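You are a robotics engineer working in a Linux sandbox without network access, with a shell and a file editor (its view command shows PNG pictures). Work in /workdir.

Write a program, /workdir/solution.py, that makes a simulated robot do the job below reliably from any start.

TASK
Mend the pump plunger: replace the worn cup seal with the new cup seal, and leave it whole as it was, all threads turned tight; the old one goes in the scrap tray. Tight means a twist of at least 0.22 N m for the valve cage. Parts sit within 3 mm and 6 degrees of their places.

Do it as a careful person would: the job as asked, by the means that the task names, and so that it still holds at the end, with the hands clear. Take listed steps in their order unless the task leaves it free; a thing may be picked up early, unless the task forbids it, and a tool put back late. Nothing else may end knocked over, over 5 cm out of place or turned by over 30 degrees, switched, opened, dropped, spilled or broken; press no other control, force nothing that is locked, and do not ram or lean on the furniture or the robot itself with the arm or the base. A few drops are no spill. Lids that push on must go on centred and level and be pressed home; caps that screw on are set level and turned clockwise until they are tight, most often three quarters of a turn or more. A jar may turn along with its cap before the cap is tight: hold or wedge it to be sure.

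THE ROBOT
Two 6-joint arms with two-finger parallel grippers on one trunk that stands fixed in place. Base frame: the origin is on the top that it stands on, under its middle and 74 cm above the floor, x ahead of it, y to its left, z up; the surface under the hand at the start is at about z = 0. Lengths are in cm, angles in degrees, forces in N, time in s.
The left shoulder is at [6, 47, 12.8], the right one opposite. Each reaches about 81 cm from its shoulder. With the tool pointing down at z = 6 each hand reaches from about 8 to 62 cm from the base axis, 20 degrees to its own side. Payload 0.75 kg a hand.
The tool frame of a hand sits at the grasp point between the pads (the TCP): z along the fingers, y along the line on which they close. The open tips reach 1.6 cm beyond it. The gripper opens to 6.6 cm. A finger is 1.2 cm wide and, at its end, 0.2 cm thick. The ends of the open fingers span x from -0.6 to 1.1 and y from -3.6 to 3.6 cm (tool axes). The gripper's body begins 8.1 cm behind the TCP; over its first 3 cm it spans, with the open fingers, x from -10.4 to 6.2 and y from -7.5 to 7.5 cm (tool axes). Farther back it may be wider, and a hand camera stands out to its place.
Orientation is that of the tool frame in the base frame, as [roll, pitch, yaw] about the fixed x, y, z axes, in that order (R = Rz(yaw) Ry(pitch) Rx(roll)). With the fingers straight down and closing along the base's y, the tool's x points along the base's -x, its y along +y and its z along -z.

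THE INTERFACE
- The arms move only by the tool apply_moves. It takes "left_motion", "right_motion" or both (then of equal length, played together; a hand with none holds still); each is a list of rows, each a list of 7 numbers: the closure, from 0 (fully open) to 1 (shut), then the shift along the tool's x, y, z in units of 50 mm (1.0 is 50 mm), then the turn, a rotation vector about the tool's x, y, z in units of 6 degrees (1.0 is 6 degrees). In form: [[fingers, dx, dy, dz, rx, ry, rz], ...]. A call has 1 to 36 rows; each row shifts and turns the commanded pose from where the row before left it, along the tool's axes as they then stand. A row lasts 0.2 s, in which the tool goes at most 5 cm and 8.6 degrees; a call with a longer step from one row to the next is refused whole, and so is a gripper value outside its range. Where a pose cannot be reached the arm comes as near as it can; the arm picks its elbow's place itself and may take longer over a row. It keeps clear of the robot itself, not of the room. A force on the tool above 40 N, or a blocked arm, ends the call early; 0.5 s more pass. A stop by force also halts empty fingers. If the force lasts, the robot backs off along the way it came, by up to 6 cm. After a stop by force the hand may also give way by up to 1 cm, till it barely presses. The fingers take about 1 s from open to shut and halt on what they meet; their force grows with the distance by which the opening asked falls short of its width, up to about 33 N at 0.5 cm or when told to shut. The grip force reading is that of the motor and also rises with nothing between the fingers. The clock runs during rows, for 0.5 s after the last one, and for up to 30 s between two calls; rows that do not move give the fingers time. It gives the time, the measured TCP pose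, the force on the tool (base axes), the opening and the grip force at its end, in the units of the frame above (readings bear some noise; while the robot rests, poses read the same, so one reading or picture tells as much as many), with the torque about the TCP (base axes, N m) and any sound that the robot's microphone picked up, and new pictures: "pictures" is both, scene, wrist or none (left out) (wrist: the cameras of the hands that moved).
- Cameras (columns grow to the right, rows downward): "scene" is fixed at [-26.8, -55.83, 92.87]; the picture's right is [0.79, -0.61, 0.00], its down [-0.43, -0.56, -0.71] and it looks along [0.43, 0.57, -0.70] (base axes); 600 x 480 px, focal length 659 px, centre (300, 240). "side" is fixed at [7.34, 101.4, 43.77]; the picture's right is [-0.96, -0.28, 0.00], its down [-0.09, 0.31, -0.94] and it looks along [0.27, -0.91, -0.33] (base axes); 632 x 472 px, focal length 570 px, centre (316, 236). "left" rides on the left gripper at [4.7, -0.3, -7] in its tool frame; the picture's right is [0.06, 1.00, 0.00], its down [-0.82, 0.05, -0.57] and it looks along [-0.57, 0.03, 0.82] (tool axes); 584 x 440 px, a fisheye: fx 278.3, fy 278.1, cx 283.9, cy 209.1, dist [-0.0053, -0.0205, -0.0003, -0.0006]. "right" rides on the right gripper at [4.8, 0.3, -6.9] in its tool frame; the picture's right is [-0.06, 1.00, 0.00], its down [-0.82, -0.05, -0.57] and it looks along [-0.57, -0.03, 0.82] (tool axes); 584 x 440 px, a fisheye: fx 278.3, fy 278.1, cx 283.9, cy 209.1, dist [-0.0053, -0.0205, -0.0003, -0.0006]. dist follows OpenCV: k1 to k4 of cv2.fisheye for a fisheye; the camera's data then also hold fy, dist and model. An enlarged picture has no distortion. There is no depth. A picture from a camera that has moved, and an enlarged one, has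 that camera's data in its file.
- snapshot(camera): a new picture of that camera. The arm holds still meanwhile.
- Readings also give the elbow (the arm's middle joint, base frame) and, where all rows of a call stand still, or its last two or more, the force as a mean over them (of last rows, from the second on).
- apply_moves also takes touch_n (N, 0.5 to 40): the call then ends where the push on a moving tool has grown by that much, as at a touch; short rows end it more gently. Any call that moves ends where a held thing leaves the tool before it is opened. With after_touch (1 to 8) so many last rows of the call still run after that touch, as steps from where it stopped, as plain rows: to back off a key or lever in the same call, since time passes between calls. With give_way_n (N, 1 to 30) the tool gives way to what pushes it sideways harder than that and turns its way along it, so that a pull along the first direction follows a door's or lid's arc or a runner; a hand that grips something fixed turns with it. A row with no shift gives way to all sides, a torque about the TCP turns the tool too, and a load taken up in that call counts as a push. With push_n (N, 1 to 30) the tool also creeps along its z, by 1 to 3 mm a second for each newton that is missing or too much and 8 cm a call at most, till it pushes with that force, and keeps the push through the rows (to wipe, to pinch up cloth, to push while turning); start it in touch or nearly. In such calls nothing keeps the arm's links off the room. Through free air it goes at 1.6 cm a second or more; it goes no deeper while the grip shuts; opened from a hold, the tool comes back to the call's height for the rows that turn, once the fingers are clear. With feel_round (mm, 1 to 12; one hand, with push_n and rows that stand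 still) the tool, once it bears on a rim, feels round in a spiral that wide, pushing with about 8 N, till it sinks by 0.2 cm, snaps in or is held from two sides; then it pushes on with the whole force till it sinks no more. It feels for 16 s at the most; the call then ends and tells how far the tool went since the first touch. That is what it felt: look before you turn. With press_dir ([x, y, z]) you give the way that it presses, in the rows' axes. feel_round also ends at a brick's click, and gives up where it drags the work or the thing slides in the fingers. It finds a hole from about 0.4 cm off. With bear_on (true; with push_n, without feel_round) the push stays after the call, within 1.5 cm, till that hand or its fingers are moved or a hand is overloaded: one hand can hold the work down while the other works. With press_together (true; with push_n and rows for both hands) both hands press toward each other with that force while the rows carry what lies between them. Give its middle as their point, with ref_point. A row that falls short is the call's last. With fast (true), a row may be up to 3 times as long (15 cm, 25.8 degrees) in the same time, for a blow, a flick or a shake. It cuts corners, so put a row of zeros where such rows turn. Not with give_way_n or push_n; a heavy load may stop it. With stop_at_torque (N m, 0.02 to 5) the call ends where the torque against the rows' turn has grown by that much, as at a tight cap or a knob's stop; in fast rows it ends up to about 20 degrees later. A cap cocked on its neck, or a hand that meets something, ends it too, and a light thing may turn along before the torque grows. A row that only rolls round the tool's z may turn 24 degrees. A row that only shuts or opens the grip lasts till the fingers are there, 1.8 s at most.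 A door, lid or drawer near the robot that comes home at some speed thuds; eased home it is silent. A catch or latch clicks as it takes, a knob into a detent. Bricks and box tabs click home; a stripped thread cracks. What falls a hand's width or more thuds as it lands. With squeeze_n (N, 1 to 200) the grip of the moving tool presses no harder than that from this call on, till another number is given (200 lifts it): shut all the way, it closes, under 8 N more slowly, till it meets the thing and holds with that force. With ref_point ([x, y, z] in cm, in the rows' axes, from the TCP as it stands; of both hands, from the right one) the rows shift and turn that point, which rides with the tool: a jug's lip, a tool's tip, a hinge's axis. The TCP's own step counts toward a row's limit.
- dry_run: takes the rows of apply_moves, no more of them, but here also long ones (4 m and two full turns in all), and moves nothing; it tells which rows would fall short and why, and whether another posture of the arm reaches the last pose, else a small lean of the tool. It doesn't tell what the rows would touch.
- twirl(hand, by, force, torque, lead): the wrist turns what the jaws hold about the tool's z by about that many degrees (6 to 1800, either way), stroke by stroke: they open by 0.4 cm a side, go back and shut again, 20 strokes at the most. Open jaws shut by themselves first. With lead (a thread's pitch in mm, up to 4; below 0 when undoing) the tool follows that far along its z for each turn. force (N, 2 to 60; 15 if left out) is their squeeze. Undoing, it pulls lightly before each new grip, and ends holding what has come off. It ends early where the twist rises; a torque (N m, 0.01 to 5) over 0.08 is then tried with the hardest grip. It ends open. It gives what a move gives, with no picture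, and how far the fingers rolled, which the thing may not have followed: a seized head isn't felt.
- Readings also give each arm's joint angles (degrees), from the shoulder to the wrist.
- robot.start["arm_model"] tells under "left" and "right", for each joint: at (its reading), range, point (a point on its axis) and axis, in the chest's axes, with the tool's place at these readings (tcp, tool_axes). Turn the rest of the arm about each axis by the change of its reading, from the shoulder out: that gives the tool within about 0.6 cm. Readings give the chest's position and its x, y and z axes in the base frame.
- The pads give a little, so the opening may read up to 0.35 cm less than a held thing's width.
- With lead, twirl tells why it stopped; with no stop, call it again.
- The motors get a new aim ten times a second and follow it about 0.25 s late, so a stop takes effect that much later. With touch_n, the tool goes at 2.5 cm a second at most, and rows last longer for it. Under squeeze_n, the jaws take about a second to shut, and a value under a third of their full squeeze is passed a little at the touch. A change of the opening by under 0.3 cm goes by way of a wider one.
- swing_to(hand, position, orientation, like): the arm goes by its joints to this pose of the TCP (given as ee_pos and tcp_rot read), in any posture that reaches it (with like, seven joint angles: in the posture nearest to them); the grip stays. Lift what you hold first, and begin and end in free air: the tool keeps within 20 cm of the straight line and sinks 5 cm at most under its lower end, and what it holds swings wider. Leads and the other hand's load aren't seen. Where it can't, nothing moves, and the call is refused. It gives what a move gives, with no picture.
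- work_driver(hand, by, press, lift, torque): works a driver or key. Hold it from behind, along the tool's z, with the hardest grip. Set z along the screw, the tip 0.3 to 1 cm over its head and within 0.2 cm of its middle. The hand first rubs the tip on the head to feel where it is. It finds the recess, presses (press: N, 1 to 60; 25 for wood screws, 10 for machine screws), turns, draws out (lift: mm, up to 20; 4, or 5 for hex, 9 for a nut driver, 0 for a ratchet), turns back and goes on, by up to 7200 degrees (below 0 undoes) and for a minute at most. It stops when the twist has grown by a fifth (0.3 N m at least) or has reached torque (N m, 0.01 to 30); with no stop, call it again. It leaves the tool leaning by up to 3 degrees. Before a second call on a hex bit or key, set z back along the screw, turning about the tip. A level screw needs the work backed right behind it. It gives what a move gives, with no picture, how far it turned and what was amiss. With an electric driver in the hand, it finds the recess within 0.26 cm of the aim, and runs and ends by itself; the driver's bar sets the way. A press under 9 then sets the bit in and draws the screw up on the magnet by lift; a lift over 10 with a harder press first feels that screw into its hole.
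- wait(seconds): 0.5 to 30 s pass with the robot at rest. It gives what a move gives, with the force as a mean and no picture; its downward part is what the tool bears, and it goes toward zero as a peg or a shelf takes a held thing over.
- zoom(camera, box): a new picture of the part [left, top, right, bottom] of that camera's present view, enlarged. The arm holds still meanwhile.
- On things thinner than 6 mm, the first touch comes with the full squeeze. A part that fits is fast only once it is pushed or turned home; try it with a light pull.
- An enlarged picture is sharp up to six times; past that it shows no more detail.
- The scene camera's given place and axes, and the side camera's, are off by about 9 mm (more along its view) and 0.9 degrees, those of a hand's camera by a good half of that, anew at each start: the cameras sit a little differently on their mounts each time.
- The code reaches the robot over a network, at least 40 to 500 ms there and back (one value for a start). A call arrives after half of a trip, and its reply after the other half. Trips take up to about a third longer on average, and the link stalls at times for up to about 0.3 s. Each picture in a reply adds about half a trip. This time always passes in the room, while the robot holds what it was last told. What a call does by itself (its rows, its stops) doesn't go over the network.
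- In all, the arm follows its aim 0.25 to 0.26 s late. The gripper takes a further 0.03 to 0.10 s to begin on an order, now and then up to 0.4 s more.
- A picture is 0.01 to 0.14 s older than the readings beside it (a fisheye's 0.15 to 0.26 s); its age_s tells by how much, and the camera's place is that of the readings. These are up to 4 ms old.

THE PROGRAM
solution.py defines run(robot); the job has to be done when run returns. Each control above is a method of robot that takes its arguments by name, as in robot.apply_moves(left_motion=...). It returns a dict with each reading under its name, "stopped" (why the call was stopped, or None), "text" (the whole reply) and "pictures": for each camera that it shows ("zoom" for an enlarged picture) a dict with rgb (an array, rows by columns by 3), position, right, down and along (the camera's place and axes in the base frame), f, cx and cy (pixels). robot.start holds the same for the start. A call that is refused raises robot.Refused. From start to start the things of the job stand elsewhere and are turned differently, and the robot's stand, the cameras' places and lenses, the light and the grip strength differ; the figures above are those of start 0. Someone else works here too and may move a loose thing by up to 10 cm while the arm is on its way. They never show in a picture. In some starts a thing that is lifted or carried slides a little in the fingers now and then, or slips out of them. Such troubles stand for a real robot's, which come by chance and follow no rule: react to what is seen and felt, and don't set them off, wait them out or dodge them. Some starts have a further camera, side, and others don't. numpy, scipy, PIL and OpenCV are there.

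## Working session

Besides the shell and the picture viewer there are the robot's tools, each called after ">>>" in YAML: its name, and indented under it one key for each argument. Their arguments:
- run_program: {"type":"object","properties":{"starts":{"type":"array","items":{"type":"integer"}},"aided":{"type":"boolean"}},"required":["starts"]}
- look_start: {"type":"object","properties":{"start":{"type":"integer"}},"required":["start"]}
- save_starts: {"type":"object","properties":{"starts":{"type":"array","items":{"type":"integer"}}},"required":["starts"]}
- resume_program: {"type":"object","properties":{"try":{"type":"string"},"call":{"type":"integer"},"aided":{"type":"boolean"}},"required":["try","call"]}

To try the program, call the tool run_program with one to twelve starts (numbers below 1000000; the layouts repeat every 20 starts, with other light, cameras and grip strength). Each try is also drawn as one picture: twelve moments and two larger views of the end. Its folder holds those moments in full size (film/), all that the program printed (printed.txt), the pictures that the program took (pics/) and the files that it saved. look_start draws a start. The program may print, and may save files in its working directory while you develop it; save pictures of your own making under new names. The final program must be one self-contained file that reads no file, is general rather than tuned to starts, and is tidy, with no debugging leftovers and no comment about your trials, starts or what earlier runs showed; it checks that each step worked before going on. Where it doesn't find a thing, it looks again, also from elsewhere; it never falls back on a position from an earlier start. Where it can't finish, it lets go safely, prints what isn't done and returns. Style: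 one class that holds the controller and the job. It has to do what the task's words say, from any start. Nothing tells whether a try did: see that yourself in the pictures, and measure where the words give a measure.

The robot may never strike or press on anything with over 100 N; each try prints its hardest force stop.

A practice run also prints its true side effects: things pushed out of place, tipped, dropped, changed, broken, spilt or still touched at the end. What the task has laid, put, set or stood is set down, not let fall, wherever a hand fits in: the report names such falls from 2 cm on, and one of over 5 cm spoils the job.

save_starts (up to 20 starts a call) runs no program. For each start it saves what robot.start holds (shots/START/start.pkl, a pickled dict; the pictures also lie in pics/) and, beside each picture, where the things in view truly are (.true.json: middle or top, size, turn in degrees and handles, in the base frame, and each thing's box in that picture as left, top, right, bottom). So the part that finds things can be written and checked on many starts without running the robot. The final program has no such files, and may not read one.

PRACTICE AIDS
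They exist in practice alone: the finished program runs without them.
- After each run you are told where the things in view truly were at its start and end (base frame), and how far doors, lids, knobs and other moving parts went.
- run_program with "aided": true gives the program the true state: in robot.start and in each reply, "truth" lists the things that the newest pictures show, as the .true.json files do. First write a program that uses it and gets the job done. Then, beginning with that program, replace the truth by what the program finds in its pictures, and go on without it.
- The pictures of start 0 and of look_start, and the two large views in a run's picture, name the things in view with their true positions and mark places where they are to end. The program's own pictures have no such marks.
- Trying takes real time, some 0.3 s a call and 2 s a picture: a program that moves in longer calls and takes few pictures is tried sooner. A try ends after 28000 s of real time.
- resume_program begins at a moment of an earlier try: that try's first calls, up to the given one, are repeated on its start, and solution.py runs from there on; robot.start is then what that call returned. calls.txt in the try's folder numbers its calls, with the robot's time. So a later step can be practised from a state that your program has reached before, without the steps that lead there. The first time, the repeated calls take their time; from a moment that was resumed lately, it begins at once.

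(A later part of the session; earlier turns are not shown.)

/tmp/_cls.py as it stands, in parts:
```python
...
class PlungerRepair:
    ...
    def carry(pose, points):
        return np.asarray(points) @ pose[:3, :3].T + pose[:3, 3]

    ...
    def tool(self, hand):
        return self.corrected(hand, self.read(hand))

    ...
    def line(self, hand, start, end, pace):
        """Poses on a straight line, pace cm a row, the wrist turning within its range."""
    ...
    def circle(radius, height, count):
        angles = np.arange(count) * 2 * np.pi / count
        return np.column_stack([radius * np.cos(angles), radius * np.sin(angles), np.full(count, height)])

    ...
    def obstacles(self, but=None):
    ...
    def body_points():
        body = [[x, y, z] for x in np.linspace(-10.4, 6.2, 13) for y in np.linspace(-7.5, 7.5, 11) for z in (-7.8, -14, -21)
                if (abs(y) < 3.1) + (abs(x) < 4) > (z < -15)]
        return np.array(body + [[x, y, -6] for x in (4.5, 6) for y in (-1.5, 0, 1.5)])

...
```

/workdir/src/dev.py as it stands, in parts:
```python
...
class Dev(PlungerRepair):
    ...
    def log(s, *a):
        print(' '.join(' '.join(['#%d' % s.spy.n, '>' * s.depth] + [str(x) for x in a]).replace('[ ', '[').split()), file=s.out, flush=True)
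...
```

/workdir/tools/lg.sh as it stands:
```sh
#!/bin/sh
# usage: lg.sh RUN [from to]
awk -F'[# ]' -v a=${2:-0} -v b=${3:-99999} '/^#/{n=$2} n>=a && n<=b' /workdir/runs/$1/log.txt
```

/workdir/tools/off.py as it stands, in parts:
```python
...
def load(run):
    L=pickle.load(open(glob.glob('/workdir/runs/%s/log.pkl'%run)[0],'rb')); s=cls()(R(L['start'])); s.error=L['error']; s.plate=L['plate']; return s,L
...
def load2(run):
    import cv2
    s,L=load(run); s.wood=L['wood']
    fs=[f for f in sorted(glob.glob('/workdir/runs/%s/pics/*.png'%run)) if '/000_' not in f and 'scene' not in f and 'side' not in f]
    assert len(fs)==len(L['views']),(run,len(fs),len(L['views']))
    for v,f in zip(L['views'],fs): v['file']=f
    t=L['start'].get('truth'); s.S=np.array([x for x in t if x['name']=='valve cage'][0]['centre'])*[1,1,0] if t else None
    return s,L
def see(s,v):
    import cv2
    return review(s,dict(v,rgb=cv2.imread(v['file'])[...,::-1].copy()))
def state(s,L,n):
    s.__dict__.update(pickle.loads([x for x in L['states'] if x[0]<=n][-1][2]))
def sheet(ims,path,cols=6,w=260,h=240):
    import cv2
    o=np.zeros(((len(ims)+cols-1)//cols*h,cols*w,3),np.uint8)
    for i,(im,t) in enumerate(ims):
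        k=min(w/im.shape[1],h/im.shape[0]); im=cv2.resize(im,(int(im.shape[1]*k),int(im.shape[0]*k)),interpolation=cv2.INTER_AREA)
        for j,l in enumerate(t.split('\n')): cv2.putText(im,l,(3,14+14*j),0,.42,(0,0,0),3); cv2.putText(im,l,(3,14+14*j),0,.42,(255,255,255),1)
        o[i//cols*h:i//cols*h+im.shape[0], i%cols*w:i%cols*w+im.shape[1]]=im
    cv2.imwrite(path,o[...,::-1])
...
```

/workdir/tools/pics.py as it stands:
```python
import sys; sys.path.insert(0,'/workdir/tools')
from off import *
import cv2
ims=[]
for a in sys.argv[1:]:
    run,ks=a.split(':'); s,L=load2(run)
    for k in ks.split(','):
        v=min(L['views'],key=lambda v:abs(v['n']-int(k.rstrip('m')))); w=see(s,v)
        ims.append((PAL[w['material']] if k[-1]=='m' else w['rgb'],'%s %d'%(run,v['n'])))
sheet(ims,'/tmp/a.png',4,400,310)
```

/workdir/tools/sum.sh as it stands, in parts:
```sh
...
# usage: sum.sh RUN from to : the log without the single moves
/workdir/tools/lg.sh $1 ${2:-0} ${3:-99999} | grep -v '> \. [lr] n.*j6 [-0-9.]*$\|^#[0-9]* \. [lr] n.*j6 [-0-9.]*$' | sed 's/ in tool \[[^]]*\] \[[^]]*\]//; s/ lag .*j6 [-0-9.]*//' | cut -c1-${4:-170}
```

View /tmp/a.png

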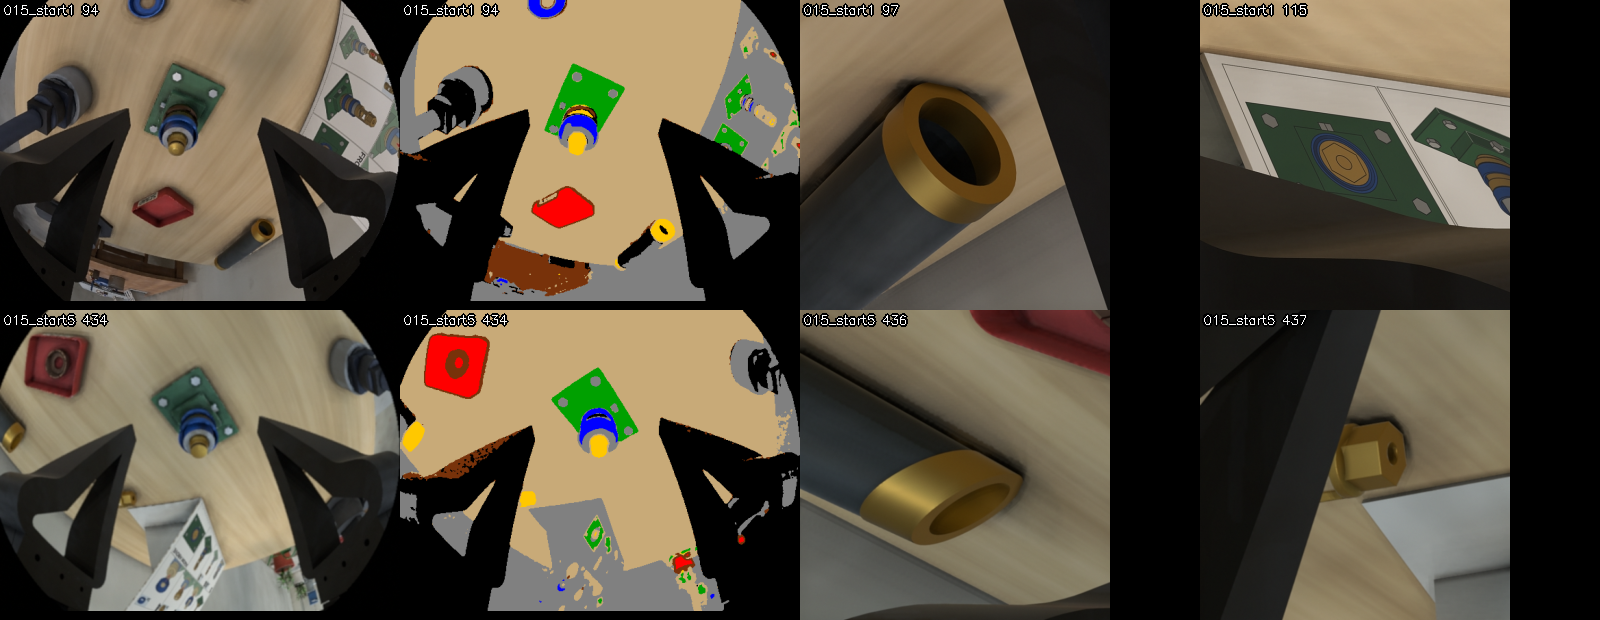

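```bash
cd /workdir; python3 - <<'E'
import pickle,glob,numpy as np
for f in sorted(glob.glob('/workdir/runs/015*/log.pkl')):
    L=pickle.load(open(f,'rb')); k=0
    for c in L['calls']:
        if 'out of reach' in c[3]['text']:
            k+=1
            if k==1 or c[0]>246: print(f[-22:],c[0],[l[:260] for l in c[3]['text'].split('\n') if 'reach' in l],c[3]['left_joint angles'])
L=pickle.load(open('/workdir/runs/015_start8/log.pkl','rb')); last=None
print(L['start']['arm_model']['left']['range'])
for c in L['calls']:
    for t in c[3].get('truth') or []:
        if 'leaflet' in t['name']:
            if last is not None and np.linalg.norm(np.subtract(t['centre'],last[1]))>.1: print('leaflet',last,c[0],t['centre'])
            last=c[0],t['centre']
E
grep -h "DROP\|GRASP\|BAD\|STOP\|TORQUE" runs/015_start8/log.txt | sed 's/ in tool \[[^]]*\] \[[^]]*\]//; s/ lag .*j6 [-0-9.]*//' | cut -c1-150
```

```text
uns/015_start0/log.pkl 153 ['left hand out of reach, approached as far as the arm can: row 8 (row 8: joint 5 at its end (1 is at the shoulder); short by 0.9 cm and 3.0 degrees)'] [42.6, 47.8, 0.0, 35.6, -3.9, 125.8, -62.0]
uns/015_start0/log.pkl 247 ['left hand out of reach, approached as far as the arm can: row 1 (row 1: joint 5 at its end (1 is at the shoulder); short by 2.5 cm and 1.0 degrees)'] [29.5, 45.8, 0.0, 51.8, 29.7, 125.7, -25.7]
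uns/015_start5/log.pkl 180 ["left hand out of reach, approached as far as the arm can: row 1 (row 1: the arm would meet the robot's body; short by 0.6 cm and 1.0 degrees)"] [69.1, 23.0, 0.0, 118.9, 79.6, 49.2, -131.7]
[[-175.0, 175.0], [-104.0, 70.0], [0.0, 0.0], [2.0, 178.0], [-175.0, 175.0], [-105.0, 126.0], [-175.0, 175.0]]
leaflet (343, [47.0, 31.3, 13.3]) 344 [47.5, 31.1, 13.3]
leaflet (344, [47.5, 31.1, 13.3]) 345 [47.7, 31.2, 13.3]
#85 >> DROP valve cage [-1.04 -1.11 13.04]
#94 >>> FIT valve cage [25.13 -3.76 0.14] tilt 86 score 0.51 share 0.75/459 | err [14.36 1. -3.25] true tilt 180 BAD
#95 >> GRASP ('right', array([12.66, -2.4 , 7.22]), 'lean', array([-66., 0.]), 'twist 21 room 1.7')
#116 >> GRASP ('right', array([15.12, -21.14, 3.11]), 'lean', array([-43., -0.]), 'twist 32 room 2.7')
#157 >> DROP pressure ring [2.95 -1.49 13.57]
#222 >> DROP worn seal [2.51 -7.51 14.29]
#229 >> GRASP ('right', array([26.9 , -14.12, 2.47]), 'lean', array([11., 3.]), 'twist -132 room 1.2')
#251 >> GRASP ('left', array([19.69, 25. , 2.44]), 'lean', array([-1., -0.]), 'twist 4 room 25.0')
#274 >> GRASP ('right', array([23.79, 6.15, 2.09]), 'lean', array([-0., 0.]), 'twist 57 room 1.6')
#302 >> GRASP ('right', array([17.1 , 7.34, 3.29]), 'lean', array([-0., 0.]), 'twist -6 room 4.2')
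#336 >> GRASP ('right', array([39.14, -1.75, 2.1 ]), 'lean', array([-0., 0.]), 'twist -6 room 5.1')
#342 >> GRASP ('left', array([43.84, 2.79, 2.05]), 'lean', array([-1., 0.]), 'twist -86 room 1.4')
#371 >> GRASP ('right', array([17.02, 7.3 , 2.06]), 'lean', array([-0., -0.]), 'twist -3 room 4.0')
#396 >> GRASP ('right', array([38.29, -11.68, 3.14]), 'lean', array([-1., -0.]), 'twist -2 room 5.0')
#422 >> GRASP ('right', array([15.28, -17.93, 7.22]), 'lean', array([-0., 0.]), 'twist -27 room 6.6')
#487 > . r n21 t859 [24.65 -5.1 16.44] tilt [0.1 -0. ] STOP stopped in row 21 (right hand): the torque grew by the amount asked; t
#493 > TORQUE [0.1, -0.05, 0.46]
```

```bash
cd /workdir; tools/lg.sh 015_start8 336 350 | sed 's/ in tool \[[^]]*\] \[[^]]*\]//' | cut -c1-190; python3 - <<'E'
import pickle,sys
sys.path.insert(0,'/workdir/tools')
from off import *
L=pickle.load(open('/workdir/runs/015_start0/log.pkl','rb'))
for c in L['calls']:
    if c[0] in (153,170): print([l[:200] for l in c[3]['text'].split('\n') if 'reach' in l],c[3]['left_joint angles'])
s,L=load2('015_start8'); state(s,L,342)
import cv2
sk=cv2.resize(np.uint8(s.skyline*9),None,fx=6,fy=6,interpolation=cv2.INTER_NEAREST); im=np.dstack([sk]*3)
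P=lambda p:(int((p[1]+52.5)*6),int((p[0]+14.5)*6))
for p in s.obstacles()[::1]: 
    if p[2]<2.9: cv2.circle(im,P(p),1,(0,255,0),-1)
for n in (342,343,344,345,346):
    c=[c for c in L['calls'] if c[0]==n][0]
    if 'left_ee_pos' in c[3]:
        s.state=c[3]
        print(n,c[1],c[3]['left_ee_pos'],c[3]['left_elbow'],c[3]['left_joint angles'])
        for p in s.carry(s.tool('left'),s.body_points()): cv2.circle(im,P(p),1,(255,0,0),-1)
        cv2.line(im,P(c[3]['left_elbow']),P(s.carry(s.tool('left'),-20*s.UP)),(0,128,255),2)
ims=[(np.ascontiguousarray(im[::-1,::-1]),'skyline'),(cv2.imread('/workdir/runs/015_start8/pics/000_scene.png')[...,::-1].copy(),'')]
ims+=[(see(s,v)['rgb'],str(v['n'])) for v in L['views'] if v['n'] in (341,)]
sheet(ims,'/tmp/a.png',3,530,430)
E
```

```text
#336 >>> . r n7 t598 [24.72 -5.34 14.91] tilt [-0.6 -0.6] lag [-0.18 0.32 1.7 ] F [-0.7, -1.4, -8.7] Mz 0.02 op 6.61 0.1 j6 1.5
#336 MOVE sound seal stem
#336 > PICK_LOOSE sound seal
#336 >> GRASP ('right', array([39.14, -1.75, 2.1 ]), 'lean', array([-0., 0.]), 'twist -6 room 5.1')
#337 >> . r n11 t603 [39.25 -1.94 4.64] tilt [-0.2 0.1] lag [0.08 0.27 -0.03] F [-8.1, -10.0, -0.2] Mz 0.03 op 6.61 0.0 j6 6.9
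#338 >> . r n2 t604 [39.27 -1.89 4.55] tilt [-0.1 0.2] lag [-0.04 0.4 0.08] F [-15.4, -22.0, -1.6] Mz -0.02 op 6.61 0.1 j6 7.3
#339 >> FIT sound seal NONE score 0.00 share 0.00/1 | true [24.66 -5.22 4.57] tilt 0 | true [44.11 3. 0.77] tilt 0
#339 > = pick_loose False
#339 > FIND sound seal
#340 >> . r n11 t607 [35.32 -7. 21.77] tilt [-0.1 -0.2] lag [-0.25 0.09 1.91] F [-0.8, -1.5, -7.9] Mz -0.02 op 6.61 0.1 j6 1.9
#340 >> SPOT_PART right sound seal
#342 >>> FIT sound seal [44.04 2.98 0.1 ] tilt 1 score 0.91 share 0.91/1 | err [-0.07 -0.01 0.03] true tilt 0
#342 > PICK_LOOSE sound seal
#342 >> GRASP ('left', array([43.84, 2.79, 2.05]), 'lean', array([-1., 0.]), 'twist -86 room 1.4')
#343 >> . r n17 t614 [21.81 -33.29 33.25] tilt [0.5 0.4] lag [-0.1 -0.09 0.01] F [5.8, 7.9, 8.8] Mz -0.01 op 6.61 0.0 j6 1.5
#344 >> . l n26 t621 [41.6 5.34 16.23] tilt [-0.7 -0.9] lag [0.04 -0.11 -0.54] F [-17.7, 21.0, -5.7] Mz 0.08 op 6.59 0.0 j6 -80.9
#345 >> . l n6 t623 [41.93 4.71 14.08] tilt [-0.3 -0.9] lag [0.08 0.13 -0.91] F [3.4, -5.3, 7.3] Mz 0.01 op 6.59 0.0 j6 -81.0
#346 >> . l n7 t625 [42.61 4.14 11.51] tilt [-0.6 -0.4] lag [0.22 0.17 -0.33] F [-19.2, 22.3, -7.5] Mz 0.02 op 6.59 0.0 j6 -81.0
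#347 >> . l n6 t627 [43.08 3.78 8.74] tilt [-0.9 -0.2] lag [0.11 0.14 -0.16] F [7.2, -9.9, 4.6] Mz 0.05 op 6.59 0.0 j6 -80.8
#348 >> . l n5 t628 [43.58 3.3 7.04] tilt [-0.5 -0.5] lag [0.01 -0.07 -0.39] F [-11.1, 13.4, 0.9] Mz 0.04 op 6.59 0.0 j6 -81.3
#349 >> . l n6 t630 [43.92 2.85 4.78] tilt [-0.4 -0.6] lag [-0.13 -0.08 -0.52] F [-14.3, 17.8, -1.2] Mz -0.01 op 6.59 0.1 j6 -81.2
#350 >> FIT sound seal [44.27 2.9 0.28] tilt 1 score 1.00 share 1.00/1 | err [0.16 -0.09 0.22] true tilt 0
#350 >> GRIP_AT left sound seal [44.07 2.71 2.24]
['left hand out of reach, approached as far as the arm can: row 8 (row 8: joint 5 at its end (1 is at the shoulder); short by 0.9 cm and 3.0 degrees)'] [42.6, 47.8, 0.0, 35.6, -3.9, 125.8, -62.0]
['left hand out of reach, approached as far as the arm can: row 18 (row 18: joint 5 at its end (1 is at the shoulder); short by 0.4 cm and 6.0 degrees)'] [29.6, 40.4, 0.0, 38.5, 31.0, 125.2, -27.7]
343 apply_moves [22.69, 33.18, 33.45] [0.47, 52.02, 42.36] [41.6, -25.4, 0.0, 94.1, -2.3, 107.9, 4.5]
344 apply_moves [42.18, 4.82, 15.87] [22.53, 27.46, 29.73] [50.0, 45.2, 0.0, 33.0, -1.7, 99.8, -80.9]
345 apply_moves [42.5, 4.2, 13.72] [22.18, 27.14, 29.12] [50.2, 46.2, 0.0, 35.3, -2.0, 96.2, -81.0]
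346 apply_moves [43.16, 3.64, 11.14] [23.07, 26.63, 27.88] [50.1, 49.7, 0.0, 33.8, -2.0, 94.9, -81.0]
```

View /tmp/a.png

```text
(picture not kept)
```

```bash
cd /workdir; for r in 3 4 5 9 10; do echo "== $r"; grep -h "DROP\|BAD\|STOP\|TORQUE\|= .* False\|SEARCH [a-z]* *$\|WIGGLE\|true tilt [0-9][0-9]" runs/015_start$r/log.txt | grep -v "NONE" | sed 's/ in tool \[[^]]*\] \[[^]]*\]//; s/ lag .*j6 [-0-9.]*//; s/ share [0-9./]*//; s/>\+ //' | cut -c1-120; done
```

```text
== 3
#105 DROP pressure ring [0.01 3.14 13.25]
#112 FIT pressure ring [27.39 9.77 2.22] tilt 93 score 0.50 | err [-3.61 -16.73 1.18] true tilt 0 BAD
#113 FIT pressure ring [44.48 10.18 2.2 ] tilt 86 score 0.74 | err [14.03 -17.22 1.28] true tilt 0 BAD
#113 FIT pressure ring [42.45 11.87 1.34] tilt 54 score 0.77 | err [13.21 -14.91 0.95] true tilt 0 BAD
#128 DROP sound seal [-1.01 -1.04 13.46]
#134 = look_down_stem False
#137 FIT sound seal [21.99 -6.42 1.31] tilt 179 score 0.91 | err [-0.04 -0.02 -0.07] true tilt 180
#140 FIT sound seal [21.98 -6.43 1.42] tilt 179 score 0.87 | err [-0.06 -0.05 0.04] true tilt 180
#147 FIT sound seal [22.13 -6.4 2.86] tilt 180 score 0.90 | err [-0.01 -0.12 0.07] true tilt 180
#151 FIT sound seal [37.1 32.34 4.2 ] tilt 88 score 0.88 | err [-0. 0.14 -0.06] true tilt 88
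#200 DROP worn seal [-7.15 -0.78 12.94]
#207 FIT worn seal [24.48 8.06 2.49] tilt 180 score 0.64 | err [-0.08 -0.06 0.41] true tilt 18
#207 FIT worn seal [24.71 8.17 0.93] tilt 18 score 0.97 | err [-0.06 0.02 0.21] true tilt 18
#211 FIT worn seal [24.71 8.15 0.74] tilt 18 score 0.97 | err [-0.06 -0.01 0.02] true tilt 18
#223 FIT worn seal [24.74 7.66 1.01] tilt 18 score 0.94 | err [-0.04 -0.08 -0.01] true tilt 18
#250 DROP new seal [-5.37 12.25 7.97]
#289 = grip_at False
#289 = pick_loose False
#455 . l n21 t752 [30.09 4.87 16.24] tilt [0.1 0.9] STOP stopped in row 3 (left hand): the torque grew by the amount ask
#463 TORQUE [-0.22, -0.35, 0.55]
== 4
#104 DROP pressure ring [-0.69 1.37 13.21]
#110 = look_down_stem False
#113 FIT pressure ring [28.02 18.14 0.58] tilt 2 score 0.74 | err [-0.06 0.27 0.22] true tilt 166
#113 FIT pressure ring [27.97 17.77 0.68] tilt 14 score 1.00 | err [-0.1 0.1 0.29] true tilt 166
#116 FIT pressure ring [27.98 17.86 0.55] tilt 14 score 0.99 | err [-0.08 0.2 0.16] true tilt 166
#126 FIT pressure ring [27.8 17.93 1.9 ] tilt 14 score 0.94 | err [-0.06 0.17 0.11] true tilt 166
#130 FIT pressure ring [22.98 23.92 1.63] tilt 1 score 1.00 | err [-0.04 0.19 0.07] true tilt 179
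#135 FIT pressure ring [23.13 23.84 0.03] tilt 0 score 0.99 | err [-0.09 0.1 0.07] true tilt 180
#176 DROP spacer [-0.08 0.1 13.43]
#220 DROP worn seal [-2.29 -2.24 13.77]
#229 FIT worn seal [5.78 -5.55 1.22] tilt 178 score 0.90 | err [0.03 -0.02 -0.13] true tilt 180
#239 FIT worn seal [5.79 -5.42 1.3 ] tilt 179 score 1.00 | err [0.03 0.11 -0.06] true tilt 180
#250 FIT worn seal [5.94 -5.75 2.15] tilt 179 score 0.95 | err [-0. 0.06 -0.11] true tilt 179
#254 FIT worn seal [23.03 -3.14 2.64] tilt 179 score 0.97 | err [-0.05 0.01 -0.22] true tilt 180
#260 FIT worn seal [23.03 -3.08 1.14] tilt 180 score 0.98 | err [0.04 -0.02 -0.22] true tilt 180
#264 FIT worn seal [22.98 -3.02 1.23] tilt 179 score 0.88 | err [-0.01 0.03 -0.13] true tilt 180
#275 FIT worn seal [22.88 -3.39 1.92] tilt 177 score 0.84 | err [-0.01 0.04 -0.14] true tilt 179
#281 FIT worn seal [32.59 -16.54 3.13] tilt 180 score 0.86 | err [0.02 0.09 -0.23] true tilt 178
#287 FIT worn seal [32.51 -15.93 1.51] tilt 178 score 0.88 | err [0.02 0.1 -0.25] true tilt 180
#368 FIT pressure ring [23.1 23.84 0.07] tilt 1 score 1.00 | err [-0.11 0.1 0.11] true tilt 180
#375 FIT pressure ring [23.01 23.88 1.49] tilt 0 score 1.00 | err [-0.09 0.14 0.03] true tilt 180
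#378 FIT pressure ring [30.72 9.85 13.6 ] tilt 1 score 0.99 | err [0.02 0.07 0.14] true tilt 180
#388 FIT pressure ring [30.61 9.82 7.33] tilt 0 score 0.92 | err [-0.08 0.15 0.17] true tilt 180
#446 . l n20 t800 [30.89 9.92 16.58] tilt [0.2 -0.5] STOP stopped in row 17 (left hand): the torque grew by the amount a
#452 TORQUE [0.56, 0.42, 0.47]
== 5
#85 . r n25 t121 [28.01 -10.71 19.42] tilt [0.5 0.1] STOP stopped in row 12 (right hand): the held thing left the tool; 
#89 FIT valve cage [13.12 -11.03 1.92] tilt 93 score 0.75 | err [0.03 0.14 -0.25] true tilt 91
#89 FIT valve cage [13.12 -11.03 1.9 ] tilt 93 score 0.73 | err [0.03 0.15 -0.26] true tilt 91
#91 FIT valve cage [13.1 -11. 1.9] tilt 93 score 0.71 | err [0.01 0.17 -0.26] true tilt 91
#91 FIT valve cage [13.11 -11. 1.93] tilt 94 score 0.72 | err [0.01 0.18 -0.25] true tilt 91
#92 FIT valve cage [62.51 -26.94 1.58] tilt 27 score 0.51 | err [51. -12.23 2.79] true tilt 91 BAD
#96 = pick_loose False
#99 FIT valve cage [13.16 -11.25 1.93] tilt 91 score 0.70 | err [0.14 -0.08 -0.08] true tilt 91
#99 FIT valve cage [13.16 -11.25 1.92] tilt 91 score 0.69 | err [0.14 -0.08 -0.08] true tilt 91
#102 FIT valve cage [13.42 -11.14 2.1 ] tilt 91 score 0.82 | err [0.37 0.02 0.08] true tilt 91
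#113 FIT valve cage [13.07 -11.05 3.57] tilt 91 score 0.95 | err [0.35 0.03 0.03] true tilt 90
#157 DROP sound seal [-3.57 2.58 13.37]
#164 FIT sound seal [4.74 2.12 2.46] tilt 86 score 0.88 | err [0.05 0.01 -0.14] true tilt 85
#176 FIT sound seal [4.93 2.04 2.45] tilt 85 score 1.00 | err [0.25 -0.07 -0.15] true tilt 85
#194 FIT sound seal [4.75 2.32 2.35] tilt 86 score 1.00 | err [0.26 -0.07 -0.16] true tilt 85
#246 DROP worn seal [ 6.54 -10.84 14.25]
#253 FIT worn seal [35.33 -13.05 0.82] tilt 2 score 0.73 | err [0.15 0.06 0.36] true tilt 11
#253 FIT worn seal [35.31 -12.92 0.73] tilt 10 score 0.93 | err [0.16 0.09 0.26] true tilt 11
#256 FIT worn seal [35.31 -12.97 0.62] tilt 11 score 0.97 | err [0.16 0.04 0.15] true tilt 11
#263 FIT worn seal [35.16 -13.02 1.92] tilt 9 score 0.96 | err [0.11 0. 0.06] true tilt 10
#367 DROP pressure ring [-8.2 -3.78 10.06]
#386 FIT pressure ring [28.55 -6.11 11.69] tilt 9 score 0.47 | err [1.7 -6.01 7.22] true tilt 154 BAD
#390 = look_down_stem False
#426 DROP valve cage [-1.16 -4.34 13.18]
#432 = look_down_stem False
#436 FIT valve cage [58.78 -25.52 6.11] tilt 124 score 0.60 | err [ 6.54 -28.41 2.16] true tilt 91 BAD
#437 FIT valve cage [58.32 0.31 2.01] tilt 90 score 0.90 | err [0.04 -0.2 0.06] true tilt 91
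== 9
#149 DROP spacer [1.17 0.52 13.41]
#155 = look_down_stem False
#158 FIT spacer [19.25 -12.43 1.79] tilt 75 score 0.80 | err [0. 0.01 -0.04] true tilt 75
#158 FIT spacer [19.25 -12.44 1.78] tilt 75 score 0.81 | err [0. -0. -0.05] true tilt 75
#162 FIT spacer [19.05 -12.51 1.82] tilt 74 score 0.99 | err [-0.19 -0.07 -0. ] true tilt 75
#166 = grip_at False
#166 = pick_loose False
#169 FIT spacer [19.21 -12.4 1.74] tilt 74 score 0.87 | err [-0.04 0.04 -0.08] true tilt 75
#172 FIT spacer [19.02 -12.52 1.82] tilt 75 score 0.97 | err [-0.23 -0.08 -0. ] true tilt 75
#185 FIT spacer [18.82 -13.68 3.08] tilt 75 score 1.00 | err [-0.3 -0.05 0.05] true tilt 75
#219 FIT worn seal [15.95 -8.1 -0.07] tilt 3 score 0.71 | err [-0.08 -0.14 -0.44] true tilt 11
#225 FIT worn seal [15.89 -7.82 0.47] tilt 10 score 0.96 | err [-0.12 0.06 0.09] true tilt 11
#232 FIT worn seal [15.96 -7.97 1.95] tilt 11 score 0.90 | err [-0.09 0. 0.07] true tilt 11
#285 DROP spacer [7.75 -2.55 5.68]
#291 = look_down_stem False
#413 DROP valve cage [-1.72 10.28 9.33]
#484 . l n21 t794 [20.11 0.37 16.4 ] tilt [0.9 -0.9] STOP stopped in row 21 (left hand): the torque grew by the amount a
#490 TORQUE [-0.24, -0.16, 0.46]
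== 10
#177 DROP worn seal [-7.32 1.85 11.34]
#220 DROP new seal [-6.88 8.74 6.05]
#267 DROP spacer [-3.54 -5.06 13.06]
#273 = look_down_stem False
#276 FIT spacer [23.68 -1.55 0.75] tilt 25 score 0.91 | err [0.01 -0.08 -0.14] true tilt 25
#280 FIT spacer [23.76 -1.29 0.94] tilt 26 score 1.00 | err [0.09 0.15 0.04] true tilt 25
#288 FIT spacer [23.64 -1.69 2.23] tilt 25 score 0.96 | err [0.06 0.17 0.14] true tilt 25
#448 . l n21 t690 [25.37 5.19 16.5 ] tilt [-0.1 0.5] STOP stopped in row 3 (left hand): the torque grew by the amount as
#454 TORQUE [-0.46, -0.08, 0.43]
```

```bash
cd /workdir; f() { echo "== $1"; tools/lg.sh $1 $2 $3 | sed 's/ in tool \[[^]]*\] \[[^]]*\]//; s/ share [0-9./]*//; s/>\+ //; s/ Mz [-0-9.]*//; s/ j6 [-0-9.]*//' | cut -c1-150; }; f 015_start3 281 292; f 015_start9 159 166; f 015_start9 212 219; f 015_start5 371 388; f 015_start5 92 96
```

```text
== 015_start3
#281 . l n4 t465 [30.06 4.58 5.83] tilt [-0.1 0.3] lag [-0.06 0.36 -0.56] F [1.4, -1.7, 8.9] op 5.1 25.0
#281 LEAVE left [30.05 4.61 5.85]
#281 RELEASE left
#282 . l n2 t467 [30.18 4.52 5.81] tilt [0.1 0.4] lag [-0.05 -0.03 0.64] F [-5.2, 10.0, -3.0] op 6.59 0.0
#282 = release new seal
#283 FIT new seal [29.93 4.87 3.82] tilt 1 score 0.98 | err [-0.13 0.08 0.04] true tilt 0
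#284 . l n8 t469 [30.07 4.31 14.66] tilt [0.3 0.3] lag [-0.08 0.29 2.03] F [0.5, 0.1, -6.1] op 6.59 0.2
#284 MOVE spacer stem
#284 PICK_LOOSE spacer
#284 GRASP ('left', array([18.25, -4.27, 3.12]), 'lean', array([-0., -0.]), 'twist -0 room 4.3')
#285 . l n11 t474 [18.14 -4.4 5.52] tilt [-0.2 0.5] lag [-0.11 0.11 0.01] F [-2.7, 16.4, 1.1] op 6.59 0.0
#286 . l n2 t475 [18.2 -4.62 5.41] tilt [0.1 -0.3] lag [-0.01 0.29 1.47] F [2.2, -11.9, -1.3] op 6.59 0.1
#287 FIT spacer [18.18 -4.01 0.12] tilt 0 score 0.97 | err [-0.15 0.07 0.13] true tilt 0
#287 GRIP_AT left spacer [18.26 -4.28 3.12]
#288 . l n5 t479 [18.43 -4.5 4.25] tilt [-0. -1.1] lag [-0.14 0.33 0.08] F [0.5, -5.3, 3.7] op 6.59 0.1
#289 . l n3 t480 [18.41 -4.64 5.7 ] tilt [-0.3 -0.5] lag [-0.26 0.03 1.94] F [-1.2, 2.5, -6.4] op 6.59 0.0
#289 = grip_at False
#289 = pick_loose False
#289 FIND spacer
#290 . l n10 t483 [16.82 1.43 21.74] tilt [0.7 0.2] lag [-0.14 0.62 1.76] F [0.8, 0.6, -6.0] op 6.59 0.1
#290 SPOT_PART left spacer
#292 FIT spacer [18.23 -4.02 0.24] tilt 1 score 0.99 | err [-0.11 0.06 0.26] true tilt 0
#292 PICK_LOOSE spacer
#292 GRASP ('left', array([18.3 , -4.28, 3.25]), 'lean', array([-1., 0.]), 'twist 2 room 4.3')
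== 015_start9
#159 . l n15 t254 [21.65 33.2 32.84] tilt [-0.2 -0.9] lag [-0.04 -0.02 0.65] F [0.7, -3.2, -5.4] op 6.55 0.0
#160 . r n30 t261 [19.1 -14.91 7.84] tilt [3.6 43.7] lag [0.13 0.22 -0.01] F [-4.2, -11.1, 1.4] op 6.61 0.0
#161 . r n2 t262 [19.09 -14.88 7.85] tilt [3.7 43.7] lag [0.09 0.26 -0.06] F [-3.5, -9.9, 1.7] op 6.61 0.1
#162 FIT spacer [19.05 -12.51 1.82] tilt 74 score 0.99 | err [-0.19 -0.07 -0. ] true tilt 75
#162 GRIP_AT right spacer [18.88 -14.92 3.17]
#163 . r n4 t265 [18.87 -14.86 6.65] tilt [3.3 43.6] lag [-0.16 -0.19 -0.52] F [-1.2, -1.1, 3.0] op 6.61 0.0
#164 . r n5 t266 [19.09 -14.76 5.3 ] tilt [3.6 43.5] lag [-0.33 -0.35 -0.56] F [-0.5, 3.5, 5.3] op 6.61 0.3
#165 . r n5 t268 [19.05 -14.77 4.22] tilt [3.7 43.9] lag [-0.39 -0.46 -0.91] F [-1.4, 3.7, 6.9] op 6.6 0.1
#166 . r n4 t270 [18.82 -15.03 8.24] tilt [3.6 43.5] lag [0.26 0.36 0.63] F [2.2, -1.5, -7.7] op 6.61 0.1
#166 = grip_at False
#166 = pick_loose False
#166 FIND spacer
== 015_start9
#212 . l n5 t358 [15.85 -8.24 5.09] tilt [0.2 1.1] lag [0.02 0.08 -0.51] F [-0.1, -2.9, 4.8] op 5.07 33.2
#213 . l n5 t360 [16.02 -8.15 3.25] tilt [0. 1.] lag [-0.04 0.02 -0.49] F [0.8, -3.2, 5.0] op 5.07 32.7
#214 FIT worn seal [15.94 -7.81 1.26] tilt 0 score 0.95 | err [-0.08 -0.02 -0.01] true tilt 1
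#216 . l n3 t363 [15.98 -8.43 2.31] tilt [0.1 0.2] lag [-0.13 0.31 -0.75] F [2.6, -15.0, 10.2] op 5.07 32.9
#217 . l n3 t364 [15.98 -8.44 2.3 ] tilt [0. -0.] lag [-0.11 0.35 -1.35] F [3.4, -16.5, 15.7] op 5.07 32.6
#217 LEAVE left [15.97 -8.27 1.97]
#217 RELEASE left
#218 . l n2 t366 [16.06 -8.26 2.33] tilt [0.4 0.2] lag [-0.02 -0.34 0.79] F [-3.1, 10.6, -2.0] op 6.57 0.1
#218 = release worn seal
#219 FIT worn seal [15.95 -8.1 -0.07] tilt 3 score 0.71 | err [-0.08 -0.14 -0.44] true tilt 11
== 015_start5
#371 . r n2 t645 [24.76 -6.87 16.38] tilt [0. 0.3] lag [0.01 -0.01 0.52] F [1.6, 4.1, 0.5] op 6.61 0.1
#371 = release pressure ring
#371 FIND pressure ring
#372 . r n7 t647 [22.07 -12.77 21.87] tilt [-0.1 0.1] lag [-0.17 -0.29 0.93] F [6.7, 12.6, 3.7] op 6.61 0.1
#372 SPOT_PART right pressure ring
#374 FIT pressure ring [22. -8.35 0.28] tilt 1 score 0.98 | err [0.03 -0.08 0.22] true tilt 0
#374 PICK_LOOSE pressure ring
#374 GRASP ('right', array([22.28, -8.45, 3.18]), 'lean', array([-0., 1.]), 'twist -82 room 1.8')
#375 . r n13 t652 [22.41 -8.63 5.82] tilt [0.2 0.7] lag [-0.18 0.08 -0.39] F [1.5, 1.1, 6.1] op 6.61 0.2
#376 . r n2 t653 [22.3 -8.45 5.31] tilt [0.2 0.6] lag [-0.11 0.25 -0.17] F [-1.8, -6.4, 2.9] op 6.61 0.1
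#377 FIT pressure ring [22.07 -8.36 0.08] tilt 0 score 1.00 | err [0.1 -0.08 0.02] true tilt 0
#377 GRIP_AT right pressure ring [22.34 -8.44 2.98]
#378 . r n5 t656 [22.2 -8.43 3.45] tilt [0.6 0.1] lag [-0.1 -0.07 -0.37] F [2.7, 1.9, 5.4] op 6.61 0.1
#379 . r n2 t657 [22.29 -8.41 2.97] tilt [0.5 0. ] lag [0.09 -0.05 -0.33] F [-1.9, -2.1, 3.2] op 6.61 0.0
#380 . r n2 t658 [22.34 -8.42 2.96] tilt [0.5 0. ] lag [0.01 0.14 0.48] F [1.4, 3.2, -0.3] op 3.87 33.0
#382 . r n4 t660 [22.17 -8.56 4.02] tilt [0.2 -0.2] lag [0.26 0.47 1.67] F [-0.8, 1.3, -9.4] op 3.86 32.4
#383 FIT pressure ring [21.93 -8.5 1.12] tilt 0 score 1.00 | err [0.07 -0.11 -0.04] true tilt 0
#384 SLIDE_ON right
#385 . r n13 t665 [30.08 -4.51 16.45] tilt [-0.1 0.9] lag [0.17 0.04 -0.01] F [-9.1, -15.8, -5.6] op 3.51 0.2
#386 FIT pressure ring [28.55 -6.11 11.69] tilt 9 score 0.47 | err [1.7 -6.01 7.22] true tilt 154 BAD
#387 RELEASE right
#388 . r n2 t668 [30.05 -4.46 16.46] tilt [-0.3 1. ] lag [0.05 -0.04 0.61] F [3.5, 5.2, 3.2] op 6.59 0.1
#388 = release pressure ring
#388 FIND pressure ring
#388 LOOK_DOWN_STEM pressure ring
== 015_start5
#92 FIT valve cage NONE score 0.26 | true [13.09 -14.72 1.96] tilt 91
#92 FIT valve cage [62.51 -26.94 1.58] tilt 27 score 0.51 | err [51. -12.23 2.79] true tilt 91 BAD
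#93 FIT valve cage NONE score 0.23 | true [13.09 -14.72 1.96] tilt 91
#93 PICK_LOOSE valve cage
#93 GRASP ('right', array([13.11, -17.76, 2.33]), 'lean', array([-53., 0.]), 'twist 14 room 3.3')
#94 . r n28 t223 [13.27 -17.74 7.15] tilt [-0.3 46.3] lag [-0.14 -0.08 0.18] F [8.4, 8.0, -6.0] op 6.6 0.0
#95 . r n2 t224 [13.13 -17.77 7. ] tilt [-0.1 46. ] lag [-0.23 -0.24 -0.4 ] F [1.9, 1.4, 3.8] op 6.6 0.0
#96 FIT valve cage NONE score 0.38 | true [13.09 -14.72 1.96] tilt 91
#96 = pick_loose False
#96 FIND valve cage
```

```bash
cd /workdir; python3 tools/pics.py 015_start3:111,112,113,284 015_start5:374,377,386 015_start9:219
```

```text
(no output)
```

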